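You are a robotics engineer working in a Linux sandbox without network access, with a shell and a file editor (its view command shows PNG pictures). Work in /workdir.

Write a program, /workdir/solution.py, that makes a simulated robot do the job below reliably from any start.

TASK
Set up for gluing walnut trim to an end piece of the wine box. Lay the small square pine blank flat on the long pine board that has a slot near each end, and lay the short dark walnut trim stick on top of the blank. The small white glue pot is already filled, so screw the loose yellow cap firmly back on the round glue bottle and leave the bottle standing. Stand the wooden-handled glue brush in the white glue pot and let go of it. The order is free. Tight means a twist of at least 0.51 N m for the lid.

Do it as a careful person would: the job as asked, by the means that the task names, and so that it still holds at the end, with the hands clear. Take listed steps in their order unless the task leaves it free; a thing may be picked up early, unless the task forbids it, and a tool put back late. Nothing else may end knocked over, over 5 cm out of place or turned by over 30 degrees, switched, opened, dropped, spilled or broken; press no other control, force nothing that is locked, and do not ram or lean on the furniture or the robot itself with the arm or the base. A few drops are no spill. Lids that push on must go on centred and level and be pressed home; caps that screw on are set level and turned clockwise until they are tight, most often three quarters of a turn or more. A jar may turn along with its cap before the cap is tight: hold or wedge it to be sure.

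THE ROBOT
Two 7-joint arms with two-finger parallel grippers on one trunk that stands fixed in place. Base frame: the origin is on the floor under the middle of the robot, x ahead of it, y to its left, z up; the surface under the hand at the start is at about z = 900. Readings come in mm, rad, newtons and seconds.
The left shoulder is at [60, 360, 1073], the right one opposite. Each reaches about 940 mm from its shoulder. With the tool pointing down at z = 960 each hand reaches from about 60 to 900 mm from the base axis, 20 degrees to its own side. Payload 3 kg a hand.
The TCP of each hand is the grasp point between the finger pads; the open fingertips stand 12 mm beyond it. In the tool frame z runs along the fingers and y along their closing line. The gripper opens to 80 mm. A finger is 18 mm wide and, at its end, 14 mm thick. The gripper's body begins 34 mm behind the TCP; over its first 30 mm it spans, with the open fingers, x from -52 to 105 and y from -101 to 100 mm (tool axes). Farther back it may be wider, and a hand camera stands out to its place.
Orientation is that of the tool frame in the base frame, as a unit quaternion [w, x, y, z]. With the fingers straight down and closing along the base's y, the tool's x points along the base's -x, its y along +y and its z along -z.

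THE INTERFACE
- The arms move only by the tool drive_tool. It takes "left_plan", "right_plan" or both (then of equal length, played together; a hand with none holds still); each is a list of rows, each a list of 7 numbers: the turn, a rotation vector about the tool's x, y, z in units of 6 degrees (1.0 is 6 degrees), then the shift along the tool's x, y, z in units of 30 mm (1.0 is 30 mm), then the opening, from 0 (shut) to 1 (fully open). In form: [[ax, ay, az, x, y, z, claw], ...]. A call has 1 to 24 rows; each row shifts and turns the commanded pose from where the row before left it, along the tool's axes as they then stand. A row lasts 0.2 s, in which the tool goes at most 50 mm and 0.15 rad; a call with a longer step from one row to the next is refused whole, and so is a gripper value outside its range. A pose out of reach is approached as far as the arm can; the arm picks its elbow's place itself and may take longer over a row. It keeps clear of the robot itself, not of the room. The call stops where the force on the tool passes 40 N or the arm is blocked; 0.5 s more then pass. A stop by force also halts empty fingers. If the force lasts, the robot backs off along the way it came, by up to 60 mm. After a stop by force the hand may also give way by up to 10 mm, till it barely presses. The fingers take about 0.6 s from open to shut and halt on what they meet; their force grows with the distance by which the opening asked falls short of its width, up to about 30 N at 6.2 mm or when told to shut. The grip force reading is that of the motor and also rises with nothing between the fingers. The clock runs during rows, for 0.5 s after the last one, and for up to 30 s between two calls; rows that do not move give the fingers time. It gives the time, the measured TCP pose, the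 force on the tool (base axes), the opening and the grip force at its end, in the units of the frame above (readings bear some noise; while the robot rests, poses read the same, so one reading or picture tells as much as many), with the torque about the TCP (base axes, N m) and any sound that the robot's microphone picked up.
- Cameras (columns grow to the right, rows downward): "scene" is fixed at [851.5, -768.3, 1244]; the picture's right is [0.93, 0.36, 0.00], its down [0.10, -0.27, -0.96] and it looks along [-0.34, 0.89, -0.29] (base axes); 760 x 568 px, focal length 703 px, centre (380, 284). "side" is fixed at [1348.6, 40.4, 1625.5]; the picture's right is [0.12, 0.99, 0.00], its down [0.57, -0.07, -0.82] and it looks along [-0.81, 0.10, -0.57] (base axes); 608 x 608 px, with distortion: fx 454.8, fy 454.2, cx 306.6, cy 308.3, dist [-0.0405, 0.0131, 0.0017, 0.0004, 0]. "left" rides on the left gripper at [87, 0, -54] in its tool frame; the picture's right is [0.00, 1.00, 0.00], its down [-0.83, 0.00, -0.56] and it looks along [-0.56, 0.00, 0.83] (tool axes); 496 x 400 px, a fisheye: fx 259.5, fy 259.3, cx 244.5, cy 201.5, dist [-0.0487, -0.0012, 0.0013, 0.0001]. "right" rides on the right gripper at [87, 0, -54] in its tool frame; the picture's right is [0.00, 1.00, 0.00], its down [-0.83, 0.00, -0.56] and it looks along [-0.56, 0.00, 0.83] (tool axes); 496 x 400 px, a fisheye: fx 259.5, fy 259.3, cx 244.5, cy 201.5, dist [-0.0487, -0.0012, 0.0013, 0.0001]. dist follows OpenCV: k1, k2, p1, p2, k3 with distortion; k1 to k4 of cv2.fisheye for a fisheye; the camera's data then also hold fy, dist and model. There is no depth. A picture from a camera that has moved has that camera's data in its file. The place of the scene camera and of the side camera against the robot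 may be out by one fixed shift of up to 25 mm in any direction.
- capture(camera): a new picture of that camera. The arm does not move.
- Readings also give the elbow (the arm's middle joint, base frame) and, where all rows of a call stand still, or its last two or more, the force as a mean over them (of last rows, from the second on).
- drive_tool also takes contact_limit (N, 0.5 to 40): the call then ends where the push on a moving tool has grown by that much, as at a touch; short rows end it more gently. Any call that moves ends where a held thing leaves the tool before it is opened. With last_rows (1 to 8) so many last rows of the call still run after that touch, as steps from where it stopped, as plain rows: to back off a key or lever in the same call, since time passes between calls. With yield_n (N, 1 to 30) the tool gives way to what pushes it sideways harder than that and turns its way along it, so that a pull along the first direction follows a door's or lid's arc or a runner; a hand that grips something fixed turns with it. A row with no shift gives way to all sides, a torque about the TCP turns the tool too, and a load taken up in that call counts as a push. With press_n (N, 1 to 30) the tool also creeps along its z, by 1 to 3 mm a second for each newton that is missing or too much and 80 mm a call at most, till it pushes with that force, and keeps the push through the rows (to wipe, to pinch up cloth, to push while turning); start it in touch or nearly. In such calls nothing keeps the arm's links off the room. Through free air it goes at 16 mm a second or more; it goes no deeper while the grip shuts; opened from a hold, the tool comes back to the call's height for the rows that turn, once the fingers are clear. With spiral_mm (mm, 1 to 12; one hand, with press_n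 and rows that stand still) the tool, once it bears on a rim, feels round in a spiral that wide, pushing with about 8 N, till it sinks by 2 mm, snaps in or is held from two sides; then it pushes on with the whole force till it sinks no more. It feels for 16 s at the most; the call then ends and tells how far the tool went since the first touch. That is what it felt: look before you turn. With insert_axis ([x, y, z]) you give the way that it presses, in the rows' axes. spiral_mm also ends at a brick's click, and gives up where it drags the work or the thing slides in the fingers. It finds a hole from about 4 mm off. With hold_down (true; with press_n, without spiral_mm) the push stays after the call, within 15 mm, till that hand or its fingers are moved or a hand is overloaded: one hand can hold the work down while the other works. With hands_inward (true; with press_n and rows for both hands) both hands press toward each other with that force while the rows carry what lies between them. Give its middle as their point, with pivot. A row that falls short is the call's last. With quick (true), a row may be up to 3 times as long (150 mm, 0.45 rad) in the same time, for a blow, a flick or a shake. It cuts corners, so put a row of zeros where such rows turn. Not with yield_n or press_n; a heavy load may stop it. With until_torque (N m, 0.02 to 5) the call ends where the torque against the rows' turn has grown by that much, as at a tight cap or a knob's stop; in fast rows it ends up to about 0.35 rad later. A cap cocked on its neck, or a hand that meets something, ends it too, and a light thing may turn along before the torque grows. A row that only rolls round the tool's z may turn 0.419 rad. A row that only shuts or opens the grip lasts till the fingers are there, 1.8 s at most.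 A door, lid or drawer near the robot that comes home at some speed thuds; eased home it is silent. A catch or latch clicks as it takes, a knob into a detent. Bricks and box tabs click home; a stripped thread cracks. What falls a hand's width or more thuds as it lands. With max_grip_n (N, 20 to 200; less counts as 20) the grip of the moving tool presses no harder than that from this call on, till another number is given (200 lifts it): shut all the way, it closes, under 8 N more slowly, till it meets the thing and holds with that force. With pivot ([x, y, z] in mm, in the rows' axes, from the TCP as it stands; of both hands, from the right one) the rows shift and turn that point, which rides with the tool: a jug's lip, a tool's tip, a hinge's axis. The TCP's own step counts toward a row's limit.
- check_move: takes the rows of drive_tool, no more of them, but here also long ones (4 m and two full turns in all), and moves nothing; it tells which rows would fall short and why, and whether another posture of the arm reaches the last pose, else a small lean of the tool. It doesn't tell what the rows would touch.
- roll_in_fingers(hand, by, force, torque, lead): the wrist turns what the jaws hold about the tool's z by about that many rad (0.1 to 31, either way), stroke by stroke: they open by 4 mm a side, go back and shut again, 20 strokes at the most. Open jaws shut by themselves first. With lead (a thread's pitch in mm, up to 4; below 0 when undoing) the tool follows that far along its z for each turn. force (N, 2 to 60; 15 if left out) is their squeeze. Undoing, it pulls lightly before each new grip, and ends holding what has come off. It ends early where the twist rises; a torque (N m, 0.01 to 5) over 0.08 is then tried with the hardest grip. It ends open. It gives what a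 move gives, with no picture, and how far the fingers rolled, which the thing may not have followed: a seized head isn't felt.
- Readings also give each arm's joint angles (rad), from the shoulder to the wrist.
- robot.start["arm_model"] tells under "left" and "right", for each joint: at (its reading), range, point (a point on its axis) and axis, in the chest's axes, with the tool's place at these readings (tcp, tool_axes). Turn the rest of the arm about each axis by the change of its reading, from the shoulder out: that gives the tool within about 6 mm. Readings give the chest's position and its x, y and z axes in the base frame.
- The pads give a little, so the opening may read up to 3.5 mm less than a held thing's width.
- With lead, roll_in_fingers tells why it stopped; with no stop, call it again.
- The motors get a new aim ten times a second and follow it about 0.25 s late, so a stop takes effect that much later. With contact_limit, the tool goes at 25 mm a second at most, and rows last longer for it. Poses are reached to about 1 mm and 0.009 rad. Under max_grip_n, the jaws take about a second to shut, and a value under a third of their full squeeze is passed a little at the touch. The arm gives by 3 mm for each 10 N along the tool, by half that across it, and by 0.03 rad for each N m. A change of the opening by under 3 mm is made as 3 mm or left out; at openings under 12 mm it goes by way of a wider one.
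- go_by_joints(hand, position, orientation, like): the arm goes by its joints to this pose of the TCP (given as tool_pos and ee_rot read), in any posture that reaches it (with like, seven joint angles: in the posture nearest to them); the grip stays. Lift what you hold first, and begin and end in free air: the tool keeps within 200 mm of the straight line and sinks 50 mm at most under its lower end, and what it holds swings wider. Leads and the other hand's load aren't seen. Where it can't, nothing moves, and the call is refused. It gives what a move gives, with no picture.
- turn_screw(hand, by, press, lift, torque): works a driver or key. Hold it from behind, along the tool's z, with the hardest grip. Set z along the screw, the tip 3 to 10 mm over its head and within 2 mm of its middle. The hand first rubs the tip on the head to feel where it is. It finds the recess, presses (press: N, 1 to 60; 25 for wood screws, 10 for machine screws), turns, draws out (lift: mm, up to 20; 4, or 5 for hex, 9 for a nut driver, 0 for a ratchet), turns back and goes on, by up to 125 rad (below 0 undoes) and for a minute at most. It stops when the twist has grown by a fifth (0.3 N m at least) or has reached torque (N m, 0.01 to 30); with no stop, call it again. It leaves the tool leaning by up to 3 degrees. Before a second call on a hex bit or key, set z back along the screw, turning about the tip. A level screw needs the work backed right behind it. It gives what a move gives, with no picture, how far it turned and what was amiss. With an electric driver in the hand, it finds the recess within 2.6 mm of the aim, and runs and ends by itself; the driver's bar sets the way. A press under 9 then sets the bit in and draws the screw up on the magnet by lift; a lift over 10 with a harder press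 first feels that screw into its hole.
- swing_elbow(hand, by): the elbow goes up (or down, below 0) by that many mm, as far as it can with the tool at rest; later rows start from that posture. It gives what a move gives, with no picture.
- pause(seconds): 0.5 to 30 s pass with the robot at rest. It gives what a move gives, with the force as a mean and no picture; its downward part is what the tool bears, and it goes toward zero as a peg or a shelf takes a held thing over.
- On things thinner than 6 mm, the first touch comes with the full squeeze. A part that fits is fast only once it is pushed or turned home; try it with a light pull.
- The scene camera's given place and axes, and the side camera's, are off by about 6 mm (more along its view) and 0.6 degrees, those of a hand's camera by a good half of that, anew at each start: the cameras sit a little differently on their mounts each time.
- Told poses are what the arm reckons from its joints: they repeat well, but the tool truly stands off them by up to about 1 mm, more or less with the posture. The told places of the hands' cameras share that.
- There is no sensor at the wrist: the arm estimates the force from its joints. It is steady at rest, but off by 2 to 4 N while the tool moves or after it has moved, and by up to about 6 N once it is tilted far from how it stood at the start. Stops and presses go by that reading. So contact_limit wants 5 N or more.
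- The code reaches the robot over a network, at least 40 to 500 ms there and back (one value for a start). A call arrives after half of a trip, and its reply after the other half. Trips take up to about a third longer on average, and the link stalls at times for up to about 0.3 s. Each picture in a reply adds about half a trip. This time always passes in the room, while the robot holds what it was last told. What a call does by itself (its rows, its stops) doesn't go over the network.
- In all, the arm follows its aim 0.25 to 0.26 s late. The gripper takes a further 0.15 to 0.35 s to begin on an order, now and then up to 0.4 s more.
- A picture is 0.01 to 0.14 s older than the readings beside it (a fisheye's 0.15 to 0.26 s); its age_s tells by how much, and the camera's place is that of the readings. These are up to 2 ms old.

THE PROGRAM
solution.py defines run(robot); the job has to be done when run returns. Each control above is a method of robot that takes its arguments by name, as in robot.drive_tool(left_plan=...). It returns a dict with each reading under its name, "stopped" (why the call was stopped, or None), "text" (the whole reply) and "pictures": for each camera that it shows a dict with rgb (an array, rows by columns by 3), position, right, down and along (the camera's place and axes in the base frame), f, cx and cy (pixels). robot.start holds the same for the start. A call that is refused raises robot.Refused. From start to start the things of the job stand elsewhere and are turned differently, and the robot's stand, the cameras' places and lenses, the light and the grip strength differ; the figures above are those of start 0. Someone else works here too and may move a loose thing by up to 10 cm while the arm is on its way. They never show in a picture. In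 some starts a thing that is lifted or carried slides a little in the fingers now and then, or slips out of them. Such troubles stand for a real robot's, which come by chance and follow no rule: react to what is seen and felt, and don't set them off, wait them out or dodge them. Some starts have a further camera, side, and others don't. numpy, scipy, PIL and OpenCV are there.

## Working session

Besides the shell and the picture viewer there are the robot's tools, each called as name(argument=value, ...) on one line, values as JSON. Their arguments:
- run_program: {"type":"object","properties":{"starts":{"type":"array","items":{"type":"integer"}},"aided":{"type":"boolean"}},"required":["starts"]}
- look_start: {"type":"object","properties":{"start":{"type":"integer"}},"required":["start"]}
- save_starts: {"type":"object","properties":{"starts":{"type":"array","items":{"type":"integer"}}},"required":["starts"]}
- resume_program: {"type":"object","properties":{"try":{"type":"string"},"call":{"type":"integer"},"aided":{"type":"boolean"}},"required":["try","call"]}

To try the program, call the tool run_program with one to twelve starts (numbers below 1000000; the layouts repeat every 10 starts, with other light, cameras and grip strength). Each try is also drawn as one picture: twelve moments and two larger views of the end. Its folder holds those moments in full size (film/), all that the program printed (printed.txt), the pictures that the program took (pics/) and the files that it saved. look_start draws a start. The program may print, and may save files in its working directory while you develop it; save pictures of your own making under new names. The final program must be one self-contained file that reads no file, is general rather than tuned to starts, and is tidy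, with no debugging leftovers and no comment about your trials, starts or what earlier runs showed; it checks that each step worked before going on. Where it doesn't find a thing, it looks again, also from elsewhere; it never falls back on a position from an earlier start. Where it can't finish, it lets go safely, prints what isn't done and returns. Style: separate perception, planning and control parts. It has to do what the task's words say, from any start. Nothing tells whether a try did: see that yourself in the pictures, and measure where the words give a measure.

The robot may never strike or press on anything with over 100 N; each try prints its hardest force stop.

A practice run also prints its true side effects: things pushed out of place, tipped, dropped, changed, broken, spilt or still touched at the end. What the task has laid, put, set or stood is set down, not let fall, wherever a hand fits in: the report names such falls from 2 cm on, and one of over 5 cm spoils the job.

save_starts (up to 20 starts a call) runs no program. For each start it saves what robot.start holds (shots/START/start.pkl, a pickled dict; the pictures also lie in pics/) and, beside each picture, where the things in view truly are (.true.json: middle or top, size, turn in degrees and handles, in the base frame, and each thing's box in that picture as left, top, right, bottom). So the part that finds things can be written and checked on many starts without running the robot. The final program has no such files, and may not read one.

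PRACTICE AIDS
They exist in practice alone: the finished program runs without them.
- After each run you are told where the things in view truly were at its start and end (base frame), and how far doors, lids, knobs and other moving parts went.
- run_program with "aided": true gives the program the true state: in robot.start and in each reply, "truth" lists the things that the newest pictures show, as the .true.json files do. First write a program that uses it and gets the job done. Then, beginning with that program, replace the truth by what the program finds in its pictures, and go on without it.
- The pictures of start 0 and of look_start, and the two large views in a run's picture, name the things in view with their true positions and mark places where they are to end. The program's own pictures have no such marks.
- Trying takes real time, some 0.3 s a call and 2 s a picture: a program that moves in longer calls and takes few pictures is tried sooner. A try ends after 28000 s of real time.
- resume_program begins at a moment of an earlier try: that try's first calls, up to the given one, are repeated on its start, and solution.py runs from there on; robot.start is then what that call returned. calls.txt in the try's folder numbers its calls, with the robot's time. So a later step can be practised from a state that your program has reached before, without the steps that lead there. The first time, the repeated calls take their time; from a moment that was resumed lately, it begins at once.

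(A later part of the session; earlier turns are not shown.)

View /tmp/a.png

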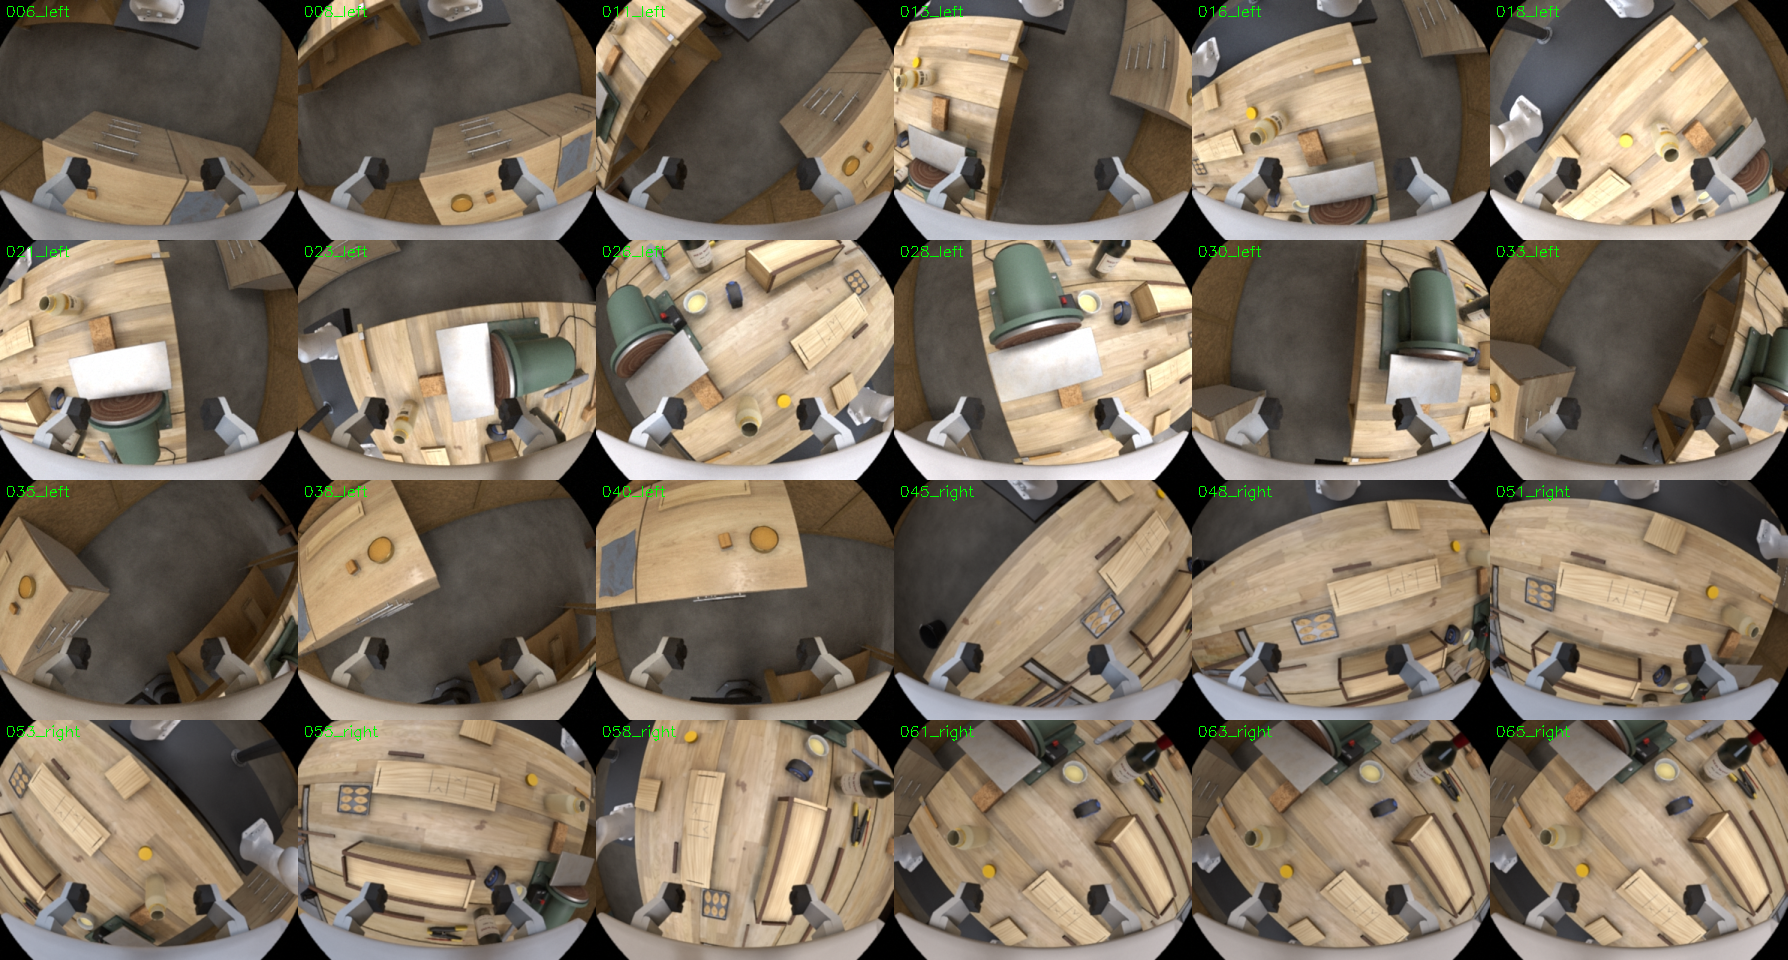

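```bash
cd /workdir; ls; ls dev runs; cat dev/p0_base.py; cat dev/xl.py
```

```text
crop.py
dev
lst.py
mm.py
mont.py
pics
runs
shots
solution.py
start0
dev:
cam.py
e1.py
e2.py
e3.py
e4.py
e5.py
k1.py
kin0.py
p0_base.py
s1.py
xl.py

runs:
002_start0
003_start0
003_start10
004_start0
004_start10
005_start0
006_start0
007_start0
007_start10
008_start0
008_start10
009_start1
009_start2
"""Sets up for gluing: blank on the board, trim on the blank, cap on the bottle, brush in the pot.

The file has four parts: perception (pictures to places), planning (places to motions),
control (motions to robot calls) and the job (the steps, their checks and retries).
Lengths are in mm, angles in degrees unless they are joint angles.
"""
import itertools
from dataclasses import dataclass, field, replace

import cv2
import numpy as np
from scipy import ndimage, optimize
from scipy.spatial.transform import Rotation

HANDS = ("left", "right")
UP = np.array([0.0, 0.0, 1.0])
BENCH = 900.0


class Trouble(Exception):
    """A step went otherwise than planned."""


def other(hand):
    return HANDS[1 - HANDS.index(hand)]


def unit(vector):
    return np.asarray(vector, float) / np.linalg.norm(vector)


def heading(degrees):
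    return np.array([np.cos(np.radians(degrees)), np.sin(np.radians(degrees)), 0.0])


def bearing(vector):
    return float(np.degrees(np.arctan2(vector[1], vector[0])))


def wrap(degrees, period=360.0):
    return (degrees + period / 2) % period - period / 2


def turn(axis, degrees):
    return Rotation.from_rotvec(unit(axis) * np.radians(degrees)).as_matrix()


def at_height(point, z):
    return np.array([point[0], point[1], z], float)


@dataclass(frozen=True)
class Pose:
    """A place and an orientation, whose axes are the columns of R."""
    p: np.ndarray
    R: np.ndarray

    @staticmethod
    def facing(point, z, x):
        z = unit(z)
        x = unit(x - z * (x @ z))
        return Pose(np.asarray(point, float), np.column_stack([x, np.cross(z, x), z]))

    @staticmethod
    def down(point, yaw, lean=0.0):
        """Fingers down, the camera looking towards `yaw`; `lean` swings the fingers to the camera's side."""
        return Pose(np.asarray(point, float), Pose.facing(point, -UP, -heading(yaw)).R @ turn([0, 1, 0], lean))

    def __matmul__(self, inner):
        return Pose(self.p + self.R @ inner.p, self.R @ inner.R)

    def inverse(self):
        return Pose(-self.R.T @ self.p, self.R.T)

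    def carry(self, points):
        return np.asarray(points, float) @ self.R.T + self.p

    def local(self, points):
        return (np.asarray(points, float) - self.p) @ self.R

    def shifted(self, by):
        return Pose(self.p + by, self.R)

    def raised(self, by):
        return self.shifted(UP * by)

    def backed(self, by):
        return self.shifted(-self.R[:, 2] * by)

    def swung(self, axis, degrees, about=None):
        about = self.p if about is None else about
        rotation = turn(axis, degrees)
        return Pose(about + rotation @ (self.p - about), rotation @ self.R)

    def gap(self, to):
        """The distance and the angle to another pose."""
        cosine = (np.trace(self.R.T @ to.R) - 1) / 2
        return float(np.linalg.norm(to.p - self.p)), float(np.degrees(np.arccos(np.clip(cosine, -1, 1))))

    def line_to(self, to, step, angle_step):
        """Evenly spaced poses from just after this one up to the other."""
        distance, angle = self.gap(to)
        count = max(1, int(np.ceil(max(distance / step, angle / angle_step))))
        shares = np.arange(1, count + 1) / count
        whole = Rotation.from_matrix(self.R.T @ to.R).as_rotvec()
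        turns = Rotation.from_rotvec(shares[:, None] * whole).as_matrix()
        return [Pose(self.p + share * (to.p - self.p), self.R @ part) for share, part in zip(shares, turns)]


import numpy as np, cv2, time, pickle
from scipy.spatial.transform import Rotation as Rot
np.set_printoptions(precision=1, suppress=True, linewidth=160)
def unit(v):
    v=np.asarray(v,float); return v/np.linalg.norm(v)
def q2R(q): return Rot.from_quat([q[1],q[2],q[3],q[0]]).as_matrix()
def R2q(R):
    x,y,z,w=Rot.from_matrix(R).as_quat(); return [w,x,y,z]
def frame(z,x):
    z=unit(z); x=np.asarray(x,float); x=unit(x-z*(x@z)); return np.column_stack([x,np.cross(z,x),z])
def hd(deg): return np.array([np.cos(np.radians(deg)),np.sin(np.radians(deg)),0.])
UP=np.array([0,0,1.])
def rot(axis,deg): return Rot.from_rotvec(unit(axis)*np.radians(deg)).as_matrix()
def down(yaw,pitch=0):
    """fingers down, camera on the side opposite to yaw; pitch>0 leans fingers toward the camera side"""
    R=frame(-UP,-hd(yaw)); return R@rot([0,1,0],pitch)
class X:
    def __init__(s,robot):
        s.r=robot; s.last=robot.start; s.claw={h:min(1,robot.start[h+'_width']/80) for h in('left','right')}
        s.truth={}; s.note(robot.start)
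    def note(s,rep):
        s.last={**s.last,**rep}
        for t in rep.get('truth',[]) or []:
            if isinstance(t,dict) and 'centre' in t: s.truth[t['name']]=t
        return rep
    def pose(s,h): return np.array(s.last[h+'_tool_pos'],float),q2R(s.last[h+'_ee_rot'])
    def rows(s,h,way,claw=None,step=40,turn=0.14,n=None,start=None):
        p,R=start or s.pose(h); out=[]
        if claw is not None: s.claw[h]=claw
        for P,Q in way:
            P=np.asarray(P,float); rv=Rot.from_matrix(R.T@Q).as_rotvec()
            k=n or max(1,int(np.ceil(max(np.linalg.norm(P-p)/step,np.linalg.norm(rv)/turn))))
            d=(P-p)/k
            for i in range(k):
                out.append([*(rv/k/np.radians(6)),*(R.T@d/30),s.claw[h]]); R=R@Rot.from_rotvec(rv/k).as_matrix()
            p=P
        return [[float(v) for v in r] for r in out]
    def go(s,h,P,Q=None,claw=None,step=40,turn=0.14,show=False,**kw):
        if Q is None: Q=s.pose(h)[1]
        rows=s.rows(h,[(P,Q)],claw,step,turn)
        for i in range(0,len(rows),24):
            rep=s.note(s.r.drive_tool(**{h+'_plan':rows[i:i+24]},**kw))
            if rep['stopped']: break
        s.say(h,'go',P,Q,rep)
        if show: print(rep['text'])
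        return rep
    def say(s,h,tag,P,Q,rep):
        p,R=s.pose(h)
        print(f"{tag} {h} t={s.last['t']} p={p} err={p-np.asarray(P)} F={s.last[h+'_ft_force']} w={s.last[h+'_width']} {(rep['stopped'] or '')[:90]}")
    def grip(s,h,claw,n=1,**kw):
        s.claw[h]=claw; P,Q=s.pose(h)
        rep=s.note(s.r.drive_tool(**{h+'_plan':[[0,0,0,0,0,0,claw]]*n},**kw)); s.say(h,'grip',P,Q,rep); return rep
    def joints(s,h,P,Q,like=None):
        kw={} if like is None else {'like':[float(v) for v in like]}
        rep=s.note(s.r.go_by_joints(hand=h,position=[float(v) for v in P],orientation=[float(v) for v in R2q(Q)],**kw)); s.say(h,'joints',P,Q,rep); print('   q',s.last[h+'_joint angles']); return rep
    def cap(s,c): return s.note(s.r.capture(camera=c))['pictures'][c]
    def at(s,name): return np.array(s.truth[name]['centre'],float)
```

```bash
cd /workdir; cat dev/kin0.py; cat dev/cam.py; cat dev/s1.py; cat mm.py; cat lst.py
```

```text
class Arm:
    def __init__(self, model, chest):
        self.at=np.array(model['at']); self.low,self.high=np.array(model['range']).T
        self.points=np.array(model['point'])+chest; ax=np.array(model['axis']); self.axes=ax/np.linalg.norm(ax,axis=1)[:,None]
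        self.tcp=np.array(model['tcp'])+chest; self.tool=Rot.from_matrix(np.array(model['tool_axes']).T).as_matrix()
        self.skew=np.array([np.cross(np.eye(3),a) for a in self.axes])
    def forward(self,q):
        n=len(q); R=np.tile(np.eye(3),(n,1,1)); t=np.zeros((n,3)); pts=np.empty((n,7,3)); axs=np.empty((n,7,3))
        for i in range(7):
            pts[:,i]=R@self.points[i]+t; axs[:,i]=R@self.axes[i]
            a=(q[:,i]-self.at[i])[:,None,None]; K=self.skew[i]
            R=R@(np.eye(3)+np.sin(a)*K+(1-np.cos(a))*(K@K)); t=pts[:,i]-R@self.points[i]
        return R@self.tcp+t,R@self.tool,pts,axs
    def solve(self,P,Q,q,steps=60):
        q=q.copy(); mid=(self.low+self.high)/2; half=(self.high-self.low)/2
        for it in range(steps):
            p,R,pts,axs=self.forward(q)
            e=np.concatenate([(P-p)/300,Rot.from_matrix(Q@R.transpose(0,2,1)).as_rotvec()],1)
            J=np.concatenate([np.cross(axs,p[:,None]-pts)/300,axs],2).transpose(0,2,1)
            Ji=J.transpose(0,2,1)@np.linalg.inv(J@J.transpose(0,2,1)+0.003*np.eye(6))
            g=-0.3*((q-mid)/half)**3*(it<steps-6)
            dq=(Ji@(e-(J@g[...,None])[...,0])[...,None])[...,0]+g
            dq*=np.minimum(1,0.4/(np.abs(dq).max(1,keepdims=True)+1e-9))
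            q=np.clip(q+dq,self.low+0.05,self.high-0.05)
        p,R,pts,axs=self.forward(q)
        return q,np.linalg.norm(P-p,axis=1)+300*Rot.from_matrix(Q@R.transpose(0,2,1)).magnitude(),pts
    def best(self,P,Q,n=40):
        rng=np.random.default_rng(0); q0=np.clip(self.at+rng.normal(0,1,(n,7))*[.6,.4,.6,.4,1.2,.6,1.5],self.low,self.high)
        q,e,pts=self.solve(np.asarray(P,float),Q,q0)
        m=np.minimum(q-self.low,self.high-q).min(1); sc=np.where(e<2,np.minimum(m,0.5)+pts[:,3,2]/1000,-e)
        i=np.argmax(sc); return q[i],e[i],m[i],pts[i]
import numpy as np, cv2, json
def load(path):
    d=json.load(open(path[:-4]+'.json')); d['rgb']=cv2.imread(path)[:,:,::-1].copy(); return d
def project(p,P):
    R=np.array([p['right'],p['down'],p['along']],float); c=(P-np.array(p['position']))@R.T
    x,y,z=c[...,0],c[...,1],c[...,2]; r=np.hypot(x,y)+1e-9
    if p.get('model')=='fisheye':
        t=np.arctan2(r,z); k=p['dist']; t2=t*t; s=t*(1+t2*(k[0]+t2*(k[1]+t2*(k[2]+t2*k[3]))))/r; u,v=x*s,y*s
    else:
        u,v=x/z,y/z
        if 'dist' in p:
            k=p['dist']; r2=u*u+v*v; s=1+r2*(k[0]+r2*(k[1]+r2*k[4])); u,v=u*s+2*k[2]*u*v+k[3]*(r2+2*u*u),v*s+k[2]*(r2+2*v*v)+2*k[3]*u*v
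    return np.stack([u*p['f']+p['cx'],v*p.get('fy',p['f'])+p['cy']],-1)
def ortho(p,c,half,res,z):
    a=np.arange(-half,half+1e-6,res); X,Y=np.meshgrid(c[0]+a,c[1]+a,indexing='ij')
    uv=project(p,np.stack([X,Y,X*0+z],-1)).astype(np.float32)
    return cv2.remap(p['rgb'],uv[...,0],uv[...,1],cv2.INTER_CUBIC)
def run(robot):
    x=X(robot); data=[]
    def goto(h,pose):
        rep=x.go(h,pose.p,pose.R,step=48,turn=0.145)
    def shot(h):
        p=x.cap(h); data.append((h,p,{k:v for k,v in x.last.items() if k not in('pictures','text')}))
    for h in HANDS:
        p,R=x.pose(h); x.go(h,at_height(p,1300),R)
    def view(h,az,r,z,look,flip):
        s=np.array([60,360 if h=='left' else -360,0.]); az=az if h=='left' else -az
        pose=Pose.down(np.zeros(3),az+180*flip,34+look if flip else 34-look)
        return pose.shifted(s+heading(az)*r+UP*z-pose.R@[87,0,-54])
    goto('right',view('right',45,330,1340,15,0))
    for h,ring1,ring2 in(('left',(105,75,45,15,-15,-45),(-35,-15,5,25,45,65,85)),('right',(45,15,-15,-45),(-35,-15,5,25,45))):
        for az in ring1:
            goto(h,view(h,az,330,1340,15,0)); shot(h)
        mid=view(h,-10,480,1340,15,0); goto(h,mid); shot(h)
        goto(h,mid.swung(UP,-90)); shot(h)
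        for az in ring2:
            goto(h,view(h,az,620,1340,0,1)); shot(h)
        print(x.last[h+'_joint angles'])
        goto(h,view(h,45,480,1340,15,0).swung(UP,-90)); goto(h,view(h,45,330,1340,15,0))
    pickle.dump((robot.start,data,x.truth),open('survey.pkl','wb'))
import sys,cv2,numpy as np,glob
# usage: mm.py out ncols scale files...
out,n,k=sys.argv[1],int(sys.argv[2]),float(sys.argv[3])
ims=[]
for f in sys.argv[4:]:
    im=cv2.imread(f); im=cv2.resize(im,None,fx=k,fy=k,interpolation=cv2.INTER_CUBIC if k>1 else cv2.INTER_AREA)
    cv2.putText(im,f.split('/')[-1][:-4],(5,16),0,0.5,(0,255,0),1); ims.append(im)
H=max(i.shape[0] for i in ims); W=max(i.shape[1] for i in ims)
ims=[cv2.copyMakeBorder(i,0,H-i.shape[0],0,W-i.shape[1],0) for i in ims]
while len(ims)%n: ims.append(ims[0]*0)
cv2.imwrite(out,np.vstack([np.hstack(ims[i:i+n]) for i in range(0,len(ims),n)]))
import json,glob,pickle,sys
for s in range(20):
    T={}
    for f in glob.glob(f'shots/{s}/pics/*.true.json'):
        for t in json.load(open(f))['things']:
            if 'centre' in t: T[(t['name'],tuple(t['centre']))]=t
    st=pickle.load(open(f'shots/{s}/start.pkl','rb'))
    print('---',s,list(st['pictures']),st['left_tool_pos'],st['right_tool_pos'],st['chest position'],st['pictures']['scene']['position'],st['pictures']['scene']['rgb'].shape,st['pictures']['left']['rgb'].shape,st['pictures']['left']['f'])
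    if s<11:
      for k,t in sorted(T.items()):
        if 'wafer' in k[0]: continue
        print('  ',t['name'],t['centre'],t.get('size'),t.get('yaw'),t.get('tilt'),{k:v for k,v in t.items() if k not in ('name','centre','size','yaw','tilt','foot_top_z','box')})
```

```bash
cd /workdir; cat dev/e4.py; cat dev/e5.py; cat dev/e2.py; python3 lst.py
```

```text
def run(robot):
    x=X(robot); h='right'; A=Arm(robot.start['arm_model'][h],np.array(robot.start['chest position']))
    def tr(cams=(h,)):
        for c in cams: x.cap(c)
        print('    ',[(x.truth[n]['centre'],x.truth[n]['yaw'],x.truth[n]['tilt']) for n in('square pine blank','slotted pine board')])
    b=x.at('square pine blank'); yaw=x.truth['square pine blank']['yaw']; EDGE=470
    R=down(yaw)
    x.go(h,b+[15,-40,130],R,claw=0.55)
    for k in range(3):
        tr(); b=x.at('square pine blank'); yaw=x.truth['square pine blank']['yaw']; R=down(yaw)
        g=b+hd(yaw)*15; g[2]=(980,940,936)[k]
        x.go(h,g,R)
    P,Q=x.pose(h)
    rep=x.note(robot.drive_tool(**{h+'_plan':[[0,0,0,0,0,0,0.55]]*5},press_n=7)); x.say(h,'press',P,Q,rep); tr()
    P,Q=x.pose(h)
    goal=np.array([EDGE+45-28+15,-100,P[2]])
    rep=x.go(h,goal,down(0),step=10,turn=0.05,press_n=7); tr()
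    x.go(h,goal+[0,0,100],down(0),claw=0.6); tr()
    b=x.at('square pine blank')
    for sgn in (1,-1):
        R=frame(hd(0),hd(90)*sgn); print(sgn,A.best(b+[-100,0,0],R)[:3])
    R=frame(hd(0),hd(-90))
    q=A.best(b+[-120,0,0],R)[0]
    x.go(h,goal+[-80,0,200],down(0))
    x.joints(h,b+[-120,0,150],R,like=q)
    x.go(h,b+[-120,0,0],R); tr((h,'scene'))
    g=b+[-45+8,0,0]
    x.go(h,g,R,step=6); x.grip(h,0); tr((h,'scene'))
    far=b+[45,0,-9]; farT=R.T@(far-g)
    x.go(h,g+[0,0,8],R,step=10); tr()
    def pose(far,head,tilt):
        Q=rot(UP,head)@rot([0,1,0],tilt)@R; return far-Q@farT,Q
    for t in (15,30,45): x.go(h,*pose(far+[0,0,10+t/2],0,t))
    tr((h,'scene'))
    bd=x.at('slotted pine board'); head=x.truth['slotted pine board']['yaw']-90
    f=bd+hd(head)*40; f[2]=918
    x.go(h,*pose(f+[0,0,15],head,45)); tr((h,'scene'))
    x.go(h,*pose(f+[0,0,1],head,38),step=5); tr((h,'scene'))
    P,Q=x.pose(h); lo=Q[:,1]*np.sign(-Q[2,1])
    w=x.last[h+'_width']
    # open while the lower finger stays
    x.grip(h,0.4); tr((h,'scene'))
    x.go(h,P-lo*10,Q,claw=0.7); tr()
    x.go(h,P-lo*22,Q,claw=1); tr((h,'scene'))
    P,Q=x.pose(h); tip=P+lo*40+Q[:,2]*12; tipT=Q.T@(tip-P); print('tip',tip)
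    for t,z,back in ((45,945,3),(55,935,8),(60,928,12),(60,928,30)):
        Q=pose(f,head,t)[1]; T=tip-hd(head)*back; T[2]=z
        x.go(h,T-Q@tipT,Q,step=5); tr((h,'scene'))
    P,Q=x.pose(h); x.go(h,P+[0,0,100],Q); tr((h,'scene'))
def run(robot):
    x=X(robot); A=Arm(robot.start['arm_model']['right'],np.array(robot.start['chest position']))
    OFF=0 if robot.start['left_tool_pos'][1]>350 else 4
    def tr():
        x.cap('left'); print('    ',[(x.truth[n]['centre'],x.truth[n]['yaw'],x.truth[n]['tilt']) for n in('lid','round glue bottle')])
    def mz(n=4):
        m=[x.note(robot.pause(seconds=0.5)) for i in range(n)]
        print('     Mz',[r['left_moment'][2] for r in m],[r['right_moment'][2] for r in m],m[-1]['left_mean force'],m[-1]['right_mean force'],'q7',m[-1]['left_joint angles'][6])
    bot=x.at('round glue bottle')
    H=frame(hd(5),UP); g=np.array([bot[0],bot[1],975])-hd(5)*2
    q=A.best(g,H)[0]
    x.joints('right',g-hd(5)*110+[0,0,120],H,like=q)
    x.go('right',g-hd(5)*80,H); x.cap('right'); bot=x.at('round glue bottle'); g=np.array([bot[0],bot[1],975])-hd(5)*2
    x.go('right',g,H,step=8); x.grip('right',0); x.cap('right'); print(x.last['right_grasp_force'])
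    lid=x.at('lid'); R=down(0)
    x.go('left',[lid[0],lid[1],960],R,claw=0.8); tr(); lid=x.at('lid')
    x.go('left',[lid[0],lid[1],917],R)
    x.grip('left',0); tr(); print(x.last['left_grasp_force']); bot=x.at('round glue bottle')
    x.go('left',[lid[0],lid[1],1110],R)
    R=down(100)
    x.go('left',[bot[0]+OFF,bot[1],1100],R); tr(); mz()
    rep=x.go('left',[bot[0]+OFF,bot[1],1071],R,step=2,contact_limit=10); tr(); x.cap('right'); x.cap('scene')
    for k in range(16):
        P,Q=x.pose('left')
        rep=x.note(robot.drive_tool(left_plan=[[0,0,1.5 if k<5 else 0.5,0,0,0,0]]*4,press_n=8)); x.say('left','turn',P,Q,rep); tr()
        if k>=4: mz()
        if 'sound' in rep['text'] or 'crack' in rep['text']: print(rep['text'][-300:])
        if rep['stopped']: break
    x.grip('left',0.8); P,Q=x.pose('left'); x.go('left',P+[0,0,50],Q); tr(); x.cap('scene')
def run(robot):
    x=X(robot)
    ANG=50 if robot.start['left_tool_pos'][1]>350 else 89
    b=x.at('glue brush'); pot=x.at('glue pot'); yaw=x.truth['glue brush']['yaw']
    d=hd(yaw); g=b-d*25; g[2]=912.5
    R=down(yaw+180,35)   # camera on the bristle side
    print(R)
    x.joints('left',g+[0,0,100],R)
    x.go('left',g+[0,0,30],R,claw=0.5); x.cap('left')
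    x.go('left',g,R,contact_limit=8)
    x.grip('left',0); x.cap('left')
    x.go('left',g+[0,0,150],R); x.cap('left'); print(x.truth['glue brush'])
    tip=b+d*80; tipT=R.T@(tip-g)
    Q=rot(np.cross(UP,d),ANG)@R
    aim=pot.copy(); aim[2]=904+3+9*np.cos(np.radians(ANG))/2
    if ANG<80: aim+=d*8
    P=aim-Q@tipT
    x.go('left',P+[0,0,70],Q); x.cap('left'); print(x.truth['glue brush'])
    x.go('left',P,Q,step=10); x.cap('left'); x.cap('side'); print(x.truth['glue brush'])
    x.grip('left',0.3); x.cap('left'); print(x.truth['glue brush'])
    x.grip('left',0.6); 
    x.go('left',P-Q[:,2]*50,Q,step=15); x.cap('left'); print(x.truth['glue brush'])
    robot.pause(seconds=10); x.cap('left'); x.cap('side'); print(x.truth['glue brush'],x.truth['glue pot'])
--- 0 ['scene', 'right', 'left', 'side'] [560.6, 372.5, 1212.0] [567.9, -162.3, 1220.7] [-0.0, -0.0, 1073.2] [ 851.5 -768.3 1244. ] (568, 760, 3) (400, 496, 3) 259.5
   black stand [3120.0, -1841.0, 457.0] [311.0, 460.0, 913.0] -90.0 0 {}
   glue brush [499.0, 424.0, 905.0] [160.0, 19.0, 11.0] 88.0 0 {}
   glue pot [748.0, 516.0, 920.0] [72.0, 70.0, 40.0] 82.0 0 {}
   lid [650.0, 238.0, 910.0] [40.0, 40.0, 20.0] -90.0 0 {}
   round glue bottle [518.0, 108.0, 984.0] [58.0, 58.0, 168.0] -6.0 0 {}
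   sanding block [810.0, 403.0, 915.0] [110.0, 62.0, 30.0] 0.0 0 {}
   shallow steel tray [805.0, -307.0, 907.0] [135.0, 95.0, 14.0] -90.0 0 {}
   short walnut trim [670.0, -288.0, 905.0] [110.0, 12.0, 10.0] 34.0 0 {}
   slotted pine board [781.0, -35.0, 909.0] [360.0, 100.0, 18.0] 57.0 0 {}
   square pine blank [559.0, -42.0, 909.0] [90.0, 100.0, 18.0] -20.0 0 {}
--- 1 ['scene', 'right', 'left', 'side'] [551.7, 182.1, 1239.4] [553.4, -376.6, 1304.8] [-0.0, -0.1, 1073.0] [ 446.4 -880.6 1431.4] (568, 760, 3) (400, 496, 3) 259.5
   black stand [2870.0, -2191.0, 457.0] [311.0, 460.0, 913.0] -90.0 0 {}
   glue brush [346.0, 291.0, 905.0] [160.0, 19.0, 11.0] 89.0 0 {}
   glue pot [778.0, 21.0, 920.0] [72.0, 70.0, 40.0] -145.0 0 {}
   lid [400.0, -22.0, 910.0] [40.0, 40.0, 20.0] -90.0 0 {}
   pine wine box [745.0, -350.0, 956.0] [360.0, 116.0, 113.0] -90.0 0 {}
   round glue bottle [449.0, 71.0, 984.0] [58.0, 58.0, 168.0] -163.0 0 {}
   sander switch [775.0, 107.0, 988.0] None None None {'handles': [[775.0, 109.0, 992.0]], 'moves': 'turns', 'axis': [1.0, 0.0, 0.0], 'pivot': [775.0, 100.0, 970.0], 'now': -22.0, 'shut_open': [-22.0, 22.0]}
   sanding block [560.0, 143.0, 915.0] [110.0, 62.0, 30.0] 0.0 0 {}
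   sanding disc [703.0, 190.0, 1025.0] None None None {'moves': 'turns', 'axis': [-1.0, 0.0, 0.0], 'pivot': [704.0, 190.0, 1025.0], 'now': 0.0, 'shut_open': [0.0, 360.0]}
   short walnut trim [403.0, -412.0, 905.0] [110.0, 12.0, 10.0] 87.0 0 {}
   sliding box lid [745.0, -363.0, 1000.0] None None None {'handles': [[745.0, -526.0, 1011.0]], 'moves': 'slides', 'axis': [0.0, -1.0, 0.0], 'now': 0.0, 'shut_open': [0.0, 330.0]}
   slotted pine board [480.0, -312.0, 909.0] [360.0, 100.0, 18.0] -90.0 0 {}
   square pine blank [281.0, -214.0, 909.0] [90.0, 100.0, 18.0] -7.0 0 {}
--- 2 ['scene', 'right', 'left', 'side'] [368.8, 411.9, 1280.2] [479.9, 70.0, 1277.5] [0.0, 0.1, 1073.1] [1192.5  623.8 1394.7] (568, 760, 3) (400, 496, 3) 259.5
   glue brush [86.0, 817.0, 905.0] [160.0, 19.0, 11.0] 113.0 0 {}
   round glue bottle [124.0, 584.0, 984.0] [58.0, 58.0, 168.0] -134.0 0 {}
   short walnut trim [437.0, 334.0, 905.0] [110.0, 12.0, 10.0] -59.0 0 {}
   slotted pine board [501.0, 622.0, 909.0] [360.0, 100.0, 18.0] 155.0 0 {}
   square pine blank [314.0, 429.0, 909.0] [90.0, 100.0, 18.0] 45.0 0 {}
--- 3 ['scene', 'right', 'left', 'side'] [510.1, 342.8, 1205.5] [523.6, -72.0, 1288.8] [-0.2, 0.0, 1072.9] [  594.8 -1031.3  1346.7] (568, 760, 3) (400, 496, 3) 259.5
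   glue brush [707.0, 435.0, 905.0] [160.0, 19.0, 11.0] -10.0 0 {}
   glue pot [836.0, 331.0, 920.0] [72.0, 70.0, 40.0] 149.0 0 {}
   lid [700.0, 300.0, 910.0] [40.0, 40.0, 20.0] -90.0 0 {}
   round glue bottle [566.0, 95.0, 984.0] [58.0, 58.0, 168.0] -54.0 0 {}
   short walnut trim [604.0, -165.0, 905.0] [110.0, 12.0, 10.0] 72.0 0 {}
   square pine blank [600.0, -40.0, 909.0] [90.0, 100.0, 18.0] 2.0 0 {}
--- 4 ['scene', 'right', 'left', 'side'] [545.5, 395.8, 1203.0] [551.1, -105.2, 1240.6] [0.1, 0.0, 1072.9] [  34.5 -634.9 1321.6] (568, 760, 3) (400, 496, 3) 259.5
   glue brush [492.0, 334.0, 905.0] [160.0, 19.0, 11.0] -107.0 0 {}
   glue pot [753.0, 210.0, 920.0] [72.0, 70.0, 40.0] -163.0 0 {}
   lid [600.0, 226.0, 910.0] [40.0, 40.0, 20.0] -90.0 0 {}
   round glue bottle [626.0, 336.0, 984.0] [58.0, 58.0, 168.0] 39.0 0 {}
   sanding block [760.0, 391.0, 915.0] [110.0, 62.0, 30.0] 0.0 0 {}
   sanding disc [903.0, 540.0, 1025.0] None None None {'moves': 'turns', 'axis': [-1.0, 0.0, 0.0], 'pivot': [904.0, 540.0, 1025.0], 'now': 0.0, 'shut_open': [0.0, 360.0]}
   shallow steel tray [755.0, -319.0, 907.0] [135.0, 95.0, 14.0] -90.0 0 {}
   short walnut trim [474.0, -242.0, 905.0] [110.0, 12.0, 10.0] -148.0 0 {}
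   slotted pine board [655.0, -40.0, 909.0] [360.0, 100.0, 18.0] -88.0 0 {}
   square pine blank [498.0, -54.0, 909.0] [90.0, 100.0, 18.0] -59.0 0 {}
--- 5 ['scene', 'right', 'left', 'side'] [492.4, 162.1, 1307.9] [604.3, -258.0, 1292.4] [-0.1, 0.1, 1073.0] [1470.9 -735.4 1429.5] (568, 760, 3) (400, 496, 3) 259.5
   glue brush [593.0, 302.0, 905.0] [160.0, 19.0, 11.0] 6.0 0 {}
   lid [650.0, 123.0, 910.0] [40.0, 40.0, 20.0] -90.0 0 {}
   round glue bottle [533.0, 49.0, 984.0] [58.0, 58.0, 168.0] 11.0 0 {}
   short walnut trim [526.0, -318.0, 905.0] [110.0, 12.0, 10.0] -70.0 0 {}
   slotted pine board [740.0, -134.0, 909.0] [360.0, 100.0, 18.0] 110.0 0 {}
   square pine blank [568.0, -99.0, 909.0] [90.0, 100.0, 18.0] 174.0 0 {}
--- 6 ['scene', 'right', 'left', 'side'] [439.9, 353.3, 1279.5] [485.1, 7.3, 1244.6] [-0.0, 0.1, 1073.1] [-170.4 1656.9 1520.9] (568, 760, 3) (400, 496, 3) 259.5
   black stand [3120.0, -1791.0, 457.0] [311.0, 460.0, 913.0] -90.0 0 {}
   glue brush [658.0, 548.0, 905.0] [160.0, 19.0, 11.0] 87.0 0 {}
   lid [650.0, 302.0, 910.0] [40.0, 40.0, 20.0] -90.0 0 {}
   round glue bottle [574.0, 303.0, 984.0] [58.0, 58.0, 168.0] -99.0 0 {}
   short walnut trim [500.0, -111.0, 905.0] [110.0, 12.0, 10.0] -53.0 0 {}
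   slotted pine board [739.0, 35.0, 909.0] [360.0, 100.0, 18.0] -90.0 0 {}
   square pine blank [525.0, 74.0, 909.0] [90.0, 100.0, 18.0] 58.0 0 {}
--- 7 ['scene', 'right', 'left', 'side'] [448.1, 282.7, 1268.7] [564.9, -79.5, 1199.8] [0.0, 0.0, 1073.0] [1096.1 -963.4 1312.5] (568, 760, 3) (400, 496, 3) 259.5
   glue brush [689.0, 435.0, 905.0] [160.0, 19.0, 11.0] 122.0 0 {}
   lid [650.0, 246.0, 910.0] [40.0, 40.0, 20.0] -90.0 0 {}
   round glue bottle [556.0, 124.0, 984.0] [58.0, 58.0, 168.0] -17.0 0 {}
   shallow steel tray [805.0, -299.0, 907.0] [135.0, 95.0, 14.0] -90.0 0 {}
   short walnut trim [522.0, -118.0, 905.0] [110.0, 12.0, 10.0] -167.0 0 {}
   slotted pine board [781.0, -9.0, 909.0] [360.0, 100.0, 18.0] 113.0 0 {}
   square pine blank [544.0, -4.0, 909.0] [90.0, 100.0, 18.0] -15.0 0 {}
--- 8 ['scene', 'right', 'left', 'side'] [549.4, 130.9, 1234.2] [578.2, -258.4, 1263.0] [-0.0, 0.0, 1073.0] [1345.8    9.3 1420.8] (568, 760, 3) (400, 496, 3) 259.5
   glue brush [494.0, 113.0, 905.0] [160.0, 19.0, 11.0] 13.0 0 {}
   glue pot [570.0, 238.0, 920.0] [72.0, 70.0, 40.0] 14.0 0 {}
   lid [634.0, 110.0, 910.0] [40.0, 40.0, 20.0] -90.0 0 {}
   round glue bottle [601.0, -62.0, 984.0] [58.0, 58.0, 168.0] -69.0 0 {}
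   sanding block [794.0, 275.0, 915.0] [110.0, 62.0, 30.0] 0.0 0 {}
   short walnut trim [601.0, -282.0, 905.0] [110.0, 12.0, 10.0] 120.0 0 {}
   slotted pine board [760.0, -157.0, 909.0] [360.0, 100.0, 18.0] 100.0 0 {}
   square pine blank [472.0, -192.0, 909.0] [90.0, 100.0, 18.0] 100.0 0 {}
--- 9 ['scene', 'right', 'left', 'side'] [576.9, 232.8, 1220.7] [602.5, -327.4, 1227.0] [0.0, -0.2, 1073.1] [  319.1 -1117.2  1395.3] (568, 760, 3) (400, 496, 3) 259.5
   glue brush [583.0, 371.0, 905.0] [160.0, 19.0, 11.0] -30.0 0 {}
   lid [650.0, 119.0, 910.0] [40.0, 40.0, 20.0] -90.0 0 {}
   round glue bottle [556.0, 52.0, 984.0] [58.0, 58.0, 168.0] 144.0 0 {}
   sanding block [810.0, 284.0, 915.0] [110.0, 62.0, 30.0] 0.0 0 {}
   shallow steel tray [805.0, -426.0, 907.0] [135.0, 95.0, 14.0] -90.0 0 {}
   short walnut trim [614.0, -311.0, 905.0] [110.0, 12.0, 10.0] -35.0 0 {}
   slotted pine board [730.0, -171.0, 909.0] [360.0, 100.0, 18.0] -90.0 0 {}
   square pine blank [562.0, -133.0, 909.0] [90.0, 100.0, 18.0] -131.0 0 {}
--- 10 ['scene', 'right', 'left', 'side'] [561.0, 318.5, 1263.2] [540.6, -162.8, 1304.0] [-0.0, 0.0, 1073.0] [ 856.5 1307.  1420.2] (568, 760, 3) (400, 496, 3) 259.5
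   black stand [3120.0, -1841.0, 457.0] [311.0, 460.0, 913.0] -90.0 0 {}
   glue brush [499.0, 424.0, 905.0] [160.0, 19.0, 11.0] 88.0 0 {}
   glue pot [748.0, 516.0, 920.0] [72.0, 70.0, 40.0] 82.0 0 {}
   lid [650.0, 238.0, 910.0] [40.0, 40.0, 20.0] -90.0 0 {}
   round glue bottle [518.0, 108.0, 984.0] [58.0, 58.0, 168.0] -6.0 0 {}
   sanding block [810.0, 403.0, 915.0] [110.0, 62.0, 30.0] 0.0 0 {}
   short walnut trim [670.0, -288.0, 905.0] [110.0, 12.0, 10.0] 34.0 0 {}
   square pine blank [559.0, -42.0, 909.0] [90.0, 100.0, 18.0] -20.0 0 {}
--- 11 ['scene', 'right', 'left', 'side'] [477.8, 83.8, 1303.3] [568.4, -320.7, 1290.1] [0.0, 0.2, 1072.8] [1354.2 -839.8 1324.7] (568, 760, 3) (400, 496, 3) 259.5
--- 12 ['scene', 'right', 'left', 'side'] [472.5, 513.9, 1219.4] [483.5, 38.1, 1232.5] [0.2, -0.0, 1072.9] [1159.8  179.3 1358.4] (568, 760, 3) (400, 496, 3) 259.5
--- 13 ['scene', 'right', 'left', 'side'] [496.7, 281.4, 1208.0] [575.7, -197.5, 1299.1] [-0.0, 0.0, 1073.0] [1250.1 -252.4 1441.7] (568, 760, 3) (400, 496, 3) 259.5
--- 14 ['scene', 'right', 'left', 'side'] [461.5, 326.1, 1204.6] [597.5, -119.5, 1250.3] [0.1, 0.0, 1073.0] [1191.5 -438.7 1274.1] (568, 760, 3) (400, 496, 3) 259.5
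--- 15 ['scene', 'right', 'left', 'side'] [479.5, 228.0, 1222.3] [597.1, -263.1, 1294.2] [0.0, -0.1, 1073.1] [1330.6 -188.5 1423.2] (568, 760, 3) (400, 496, 3) 259.5
--- 16 ['scene', 'right', 'left', 'side'] [434.9, 450.5, 1246.3] [555.9, -64.2, 1270.4] [-0.0, -0.0, 1072.8] [ 504.  1112.8 1259.7] (568, 760, 3) (400, 496, 3) 259.5
--- 17 ['scene', 'right', 'left', 'side'] [408.8, 341.9, 1287.0] [469.8, -119.3, 1238.6] [-0.2, -0.1, 1073.1] [1109.4 1272.7 1426.4] (568, 760, 3) (400, 496, 3) 259.5
--- 18 ['scene', 'right', 'left', 'side'] [532.9, 214.1, 1256.9] [454.6, -262.5, 1288.3] [0.1, -0.0, 1073.0] [  903.9 -1554.9  1546.5] (568, 760, 3) (400, 496, 3) 259.5
--- 19 ['scene', 'right', 'left', 'side'] [592.3, 222.0, 1307.6] [535.7, -213.8, 1207.2] [-0.0, 0.1, 1073.1] [1139.3  684.2 1281.3] (568, 760, 3) (400, 496, 3) 259.5
```

```bash
cd /workdir; python3 mm.py /tmp/a.png 3 0.8 $(for s in 0 1 2 3 4 5 6 7 8; do ls shots/$s/pics/*scene.png; done); python3 mm.py /tmp/b.png 4 0.8 $(for s in 0 1 2 3 4 5 6 7 8 9; do ls shots/$s/pics/*side.png; done); ls runs/009_start1 runs/009_start1/pics | head -80
```

```text
runs/009_start1:
calls.txt
film
film.png
pics
printed.txt
solution.py
survey.pkl

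runs/009_start1/pics:
000_left.json
000_left.png
000_right.json
000_right.png
000_scene.json
000_scene.png
000_side.json
000_side.png
006_left.json
006_left.png
008_left.json
008_left.png
011_left.json
011_left.png
013_left.json
013_left.png
016_left.json
016_left.png
018_left.json
018_left.png
021_left.json
021_left.png
023_left.json
023_left.png
026_left.json
026_left.png
028_left.json
028_left.png
030_left.json
030_left.png
033_left.json
033_left.png
035_left.json
035_left.png
038_left.json
038_left.png
040_left.json
040_left.png
045_right.json
045_right.png
048_right.json
048_right.png
051_right.json
051_right.png
053_right.json
053_right.png
055_right.json
055_right.png
058_right.json
058_right.png
061_right.json
061_right.png
063_right.json
063_right.png
065_right.json
065_right.png
067_right.json
067_right.png
070_right.json
070_right.png
```

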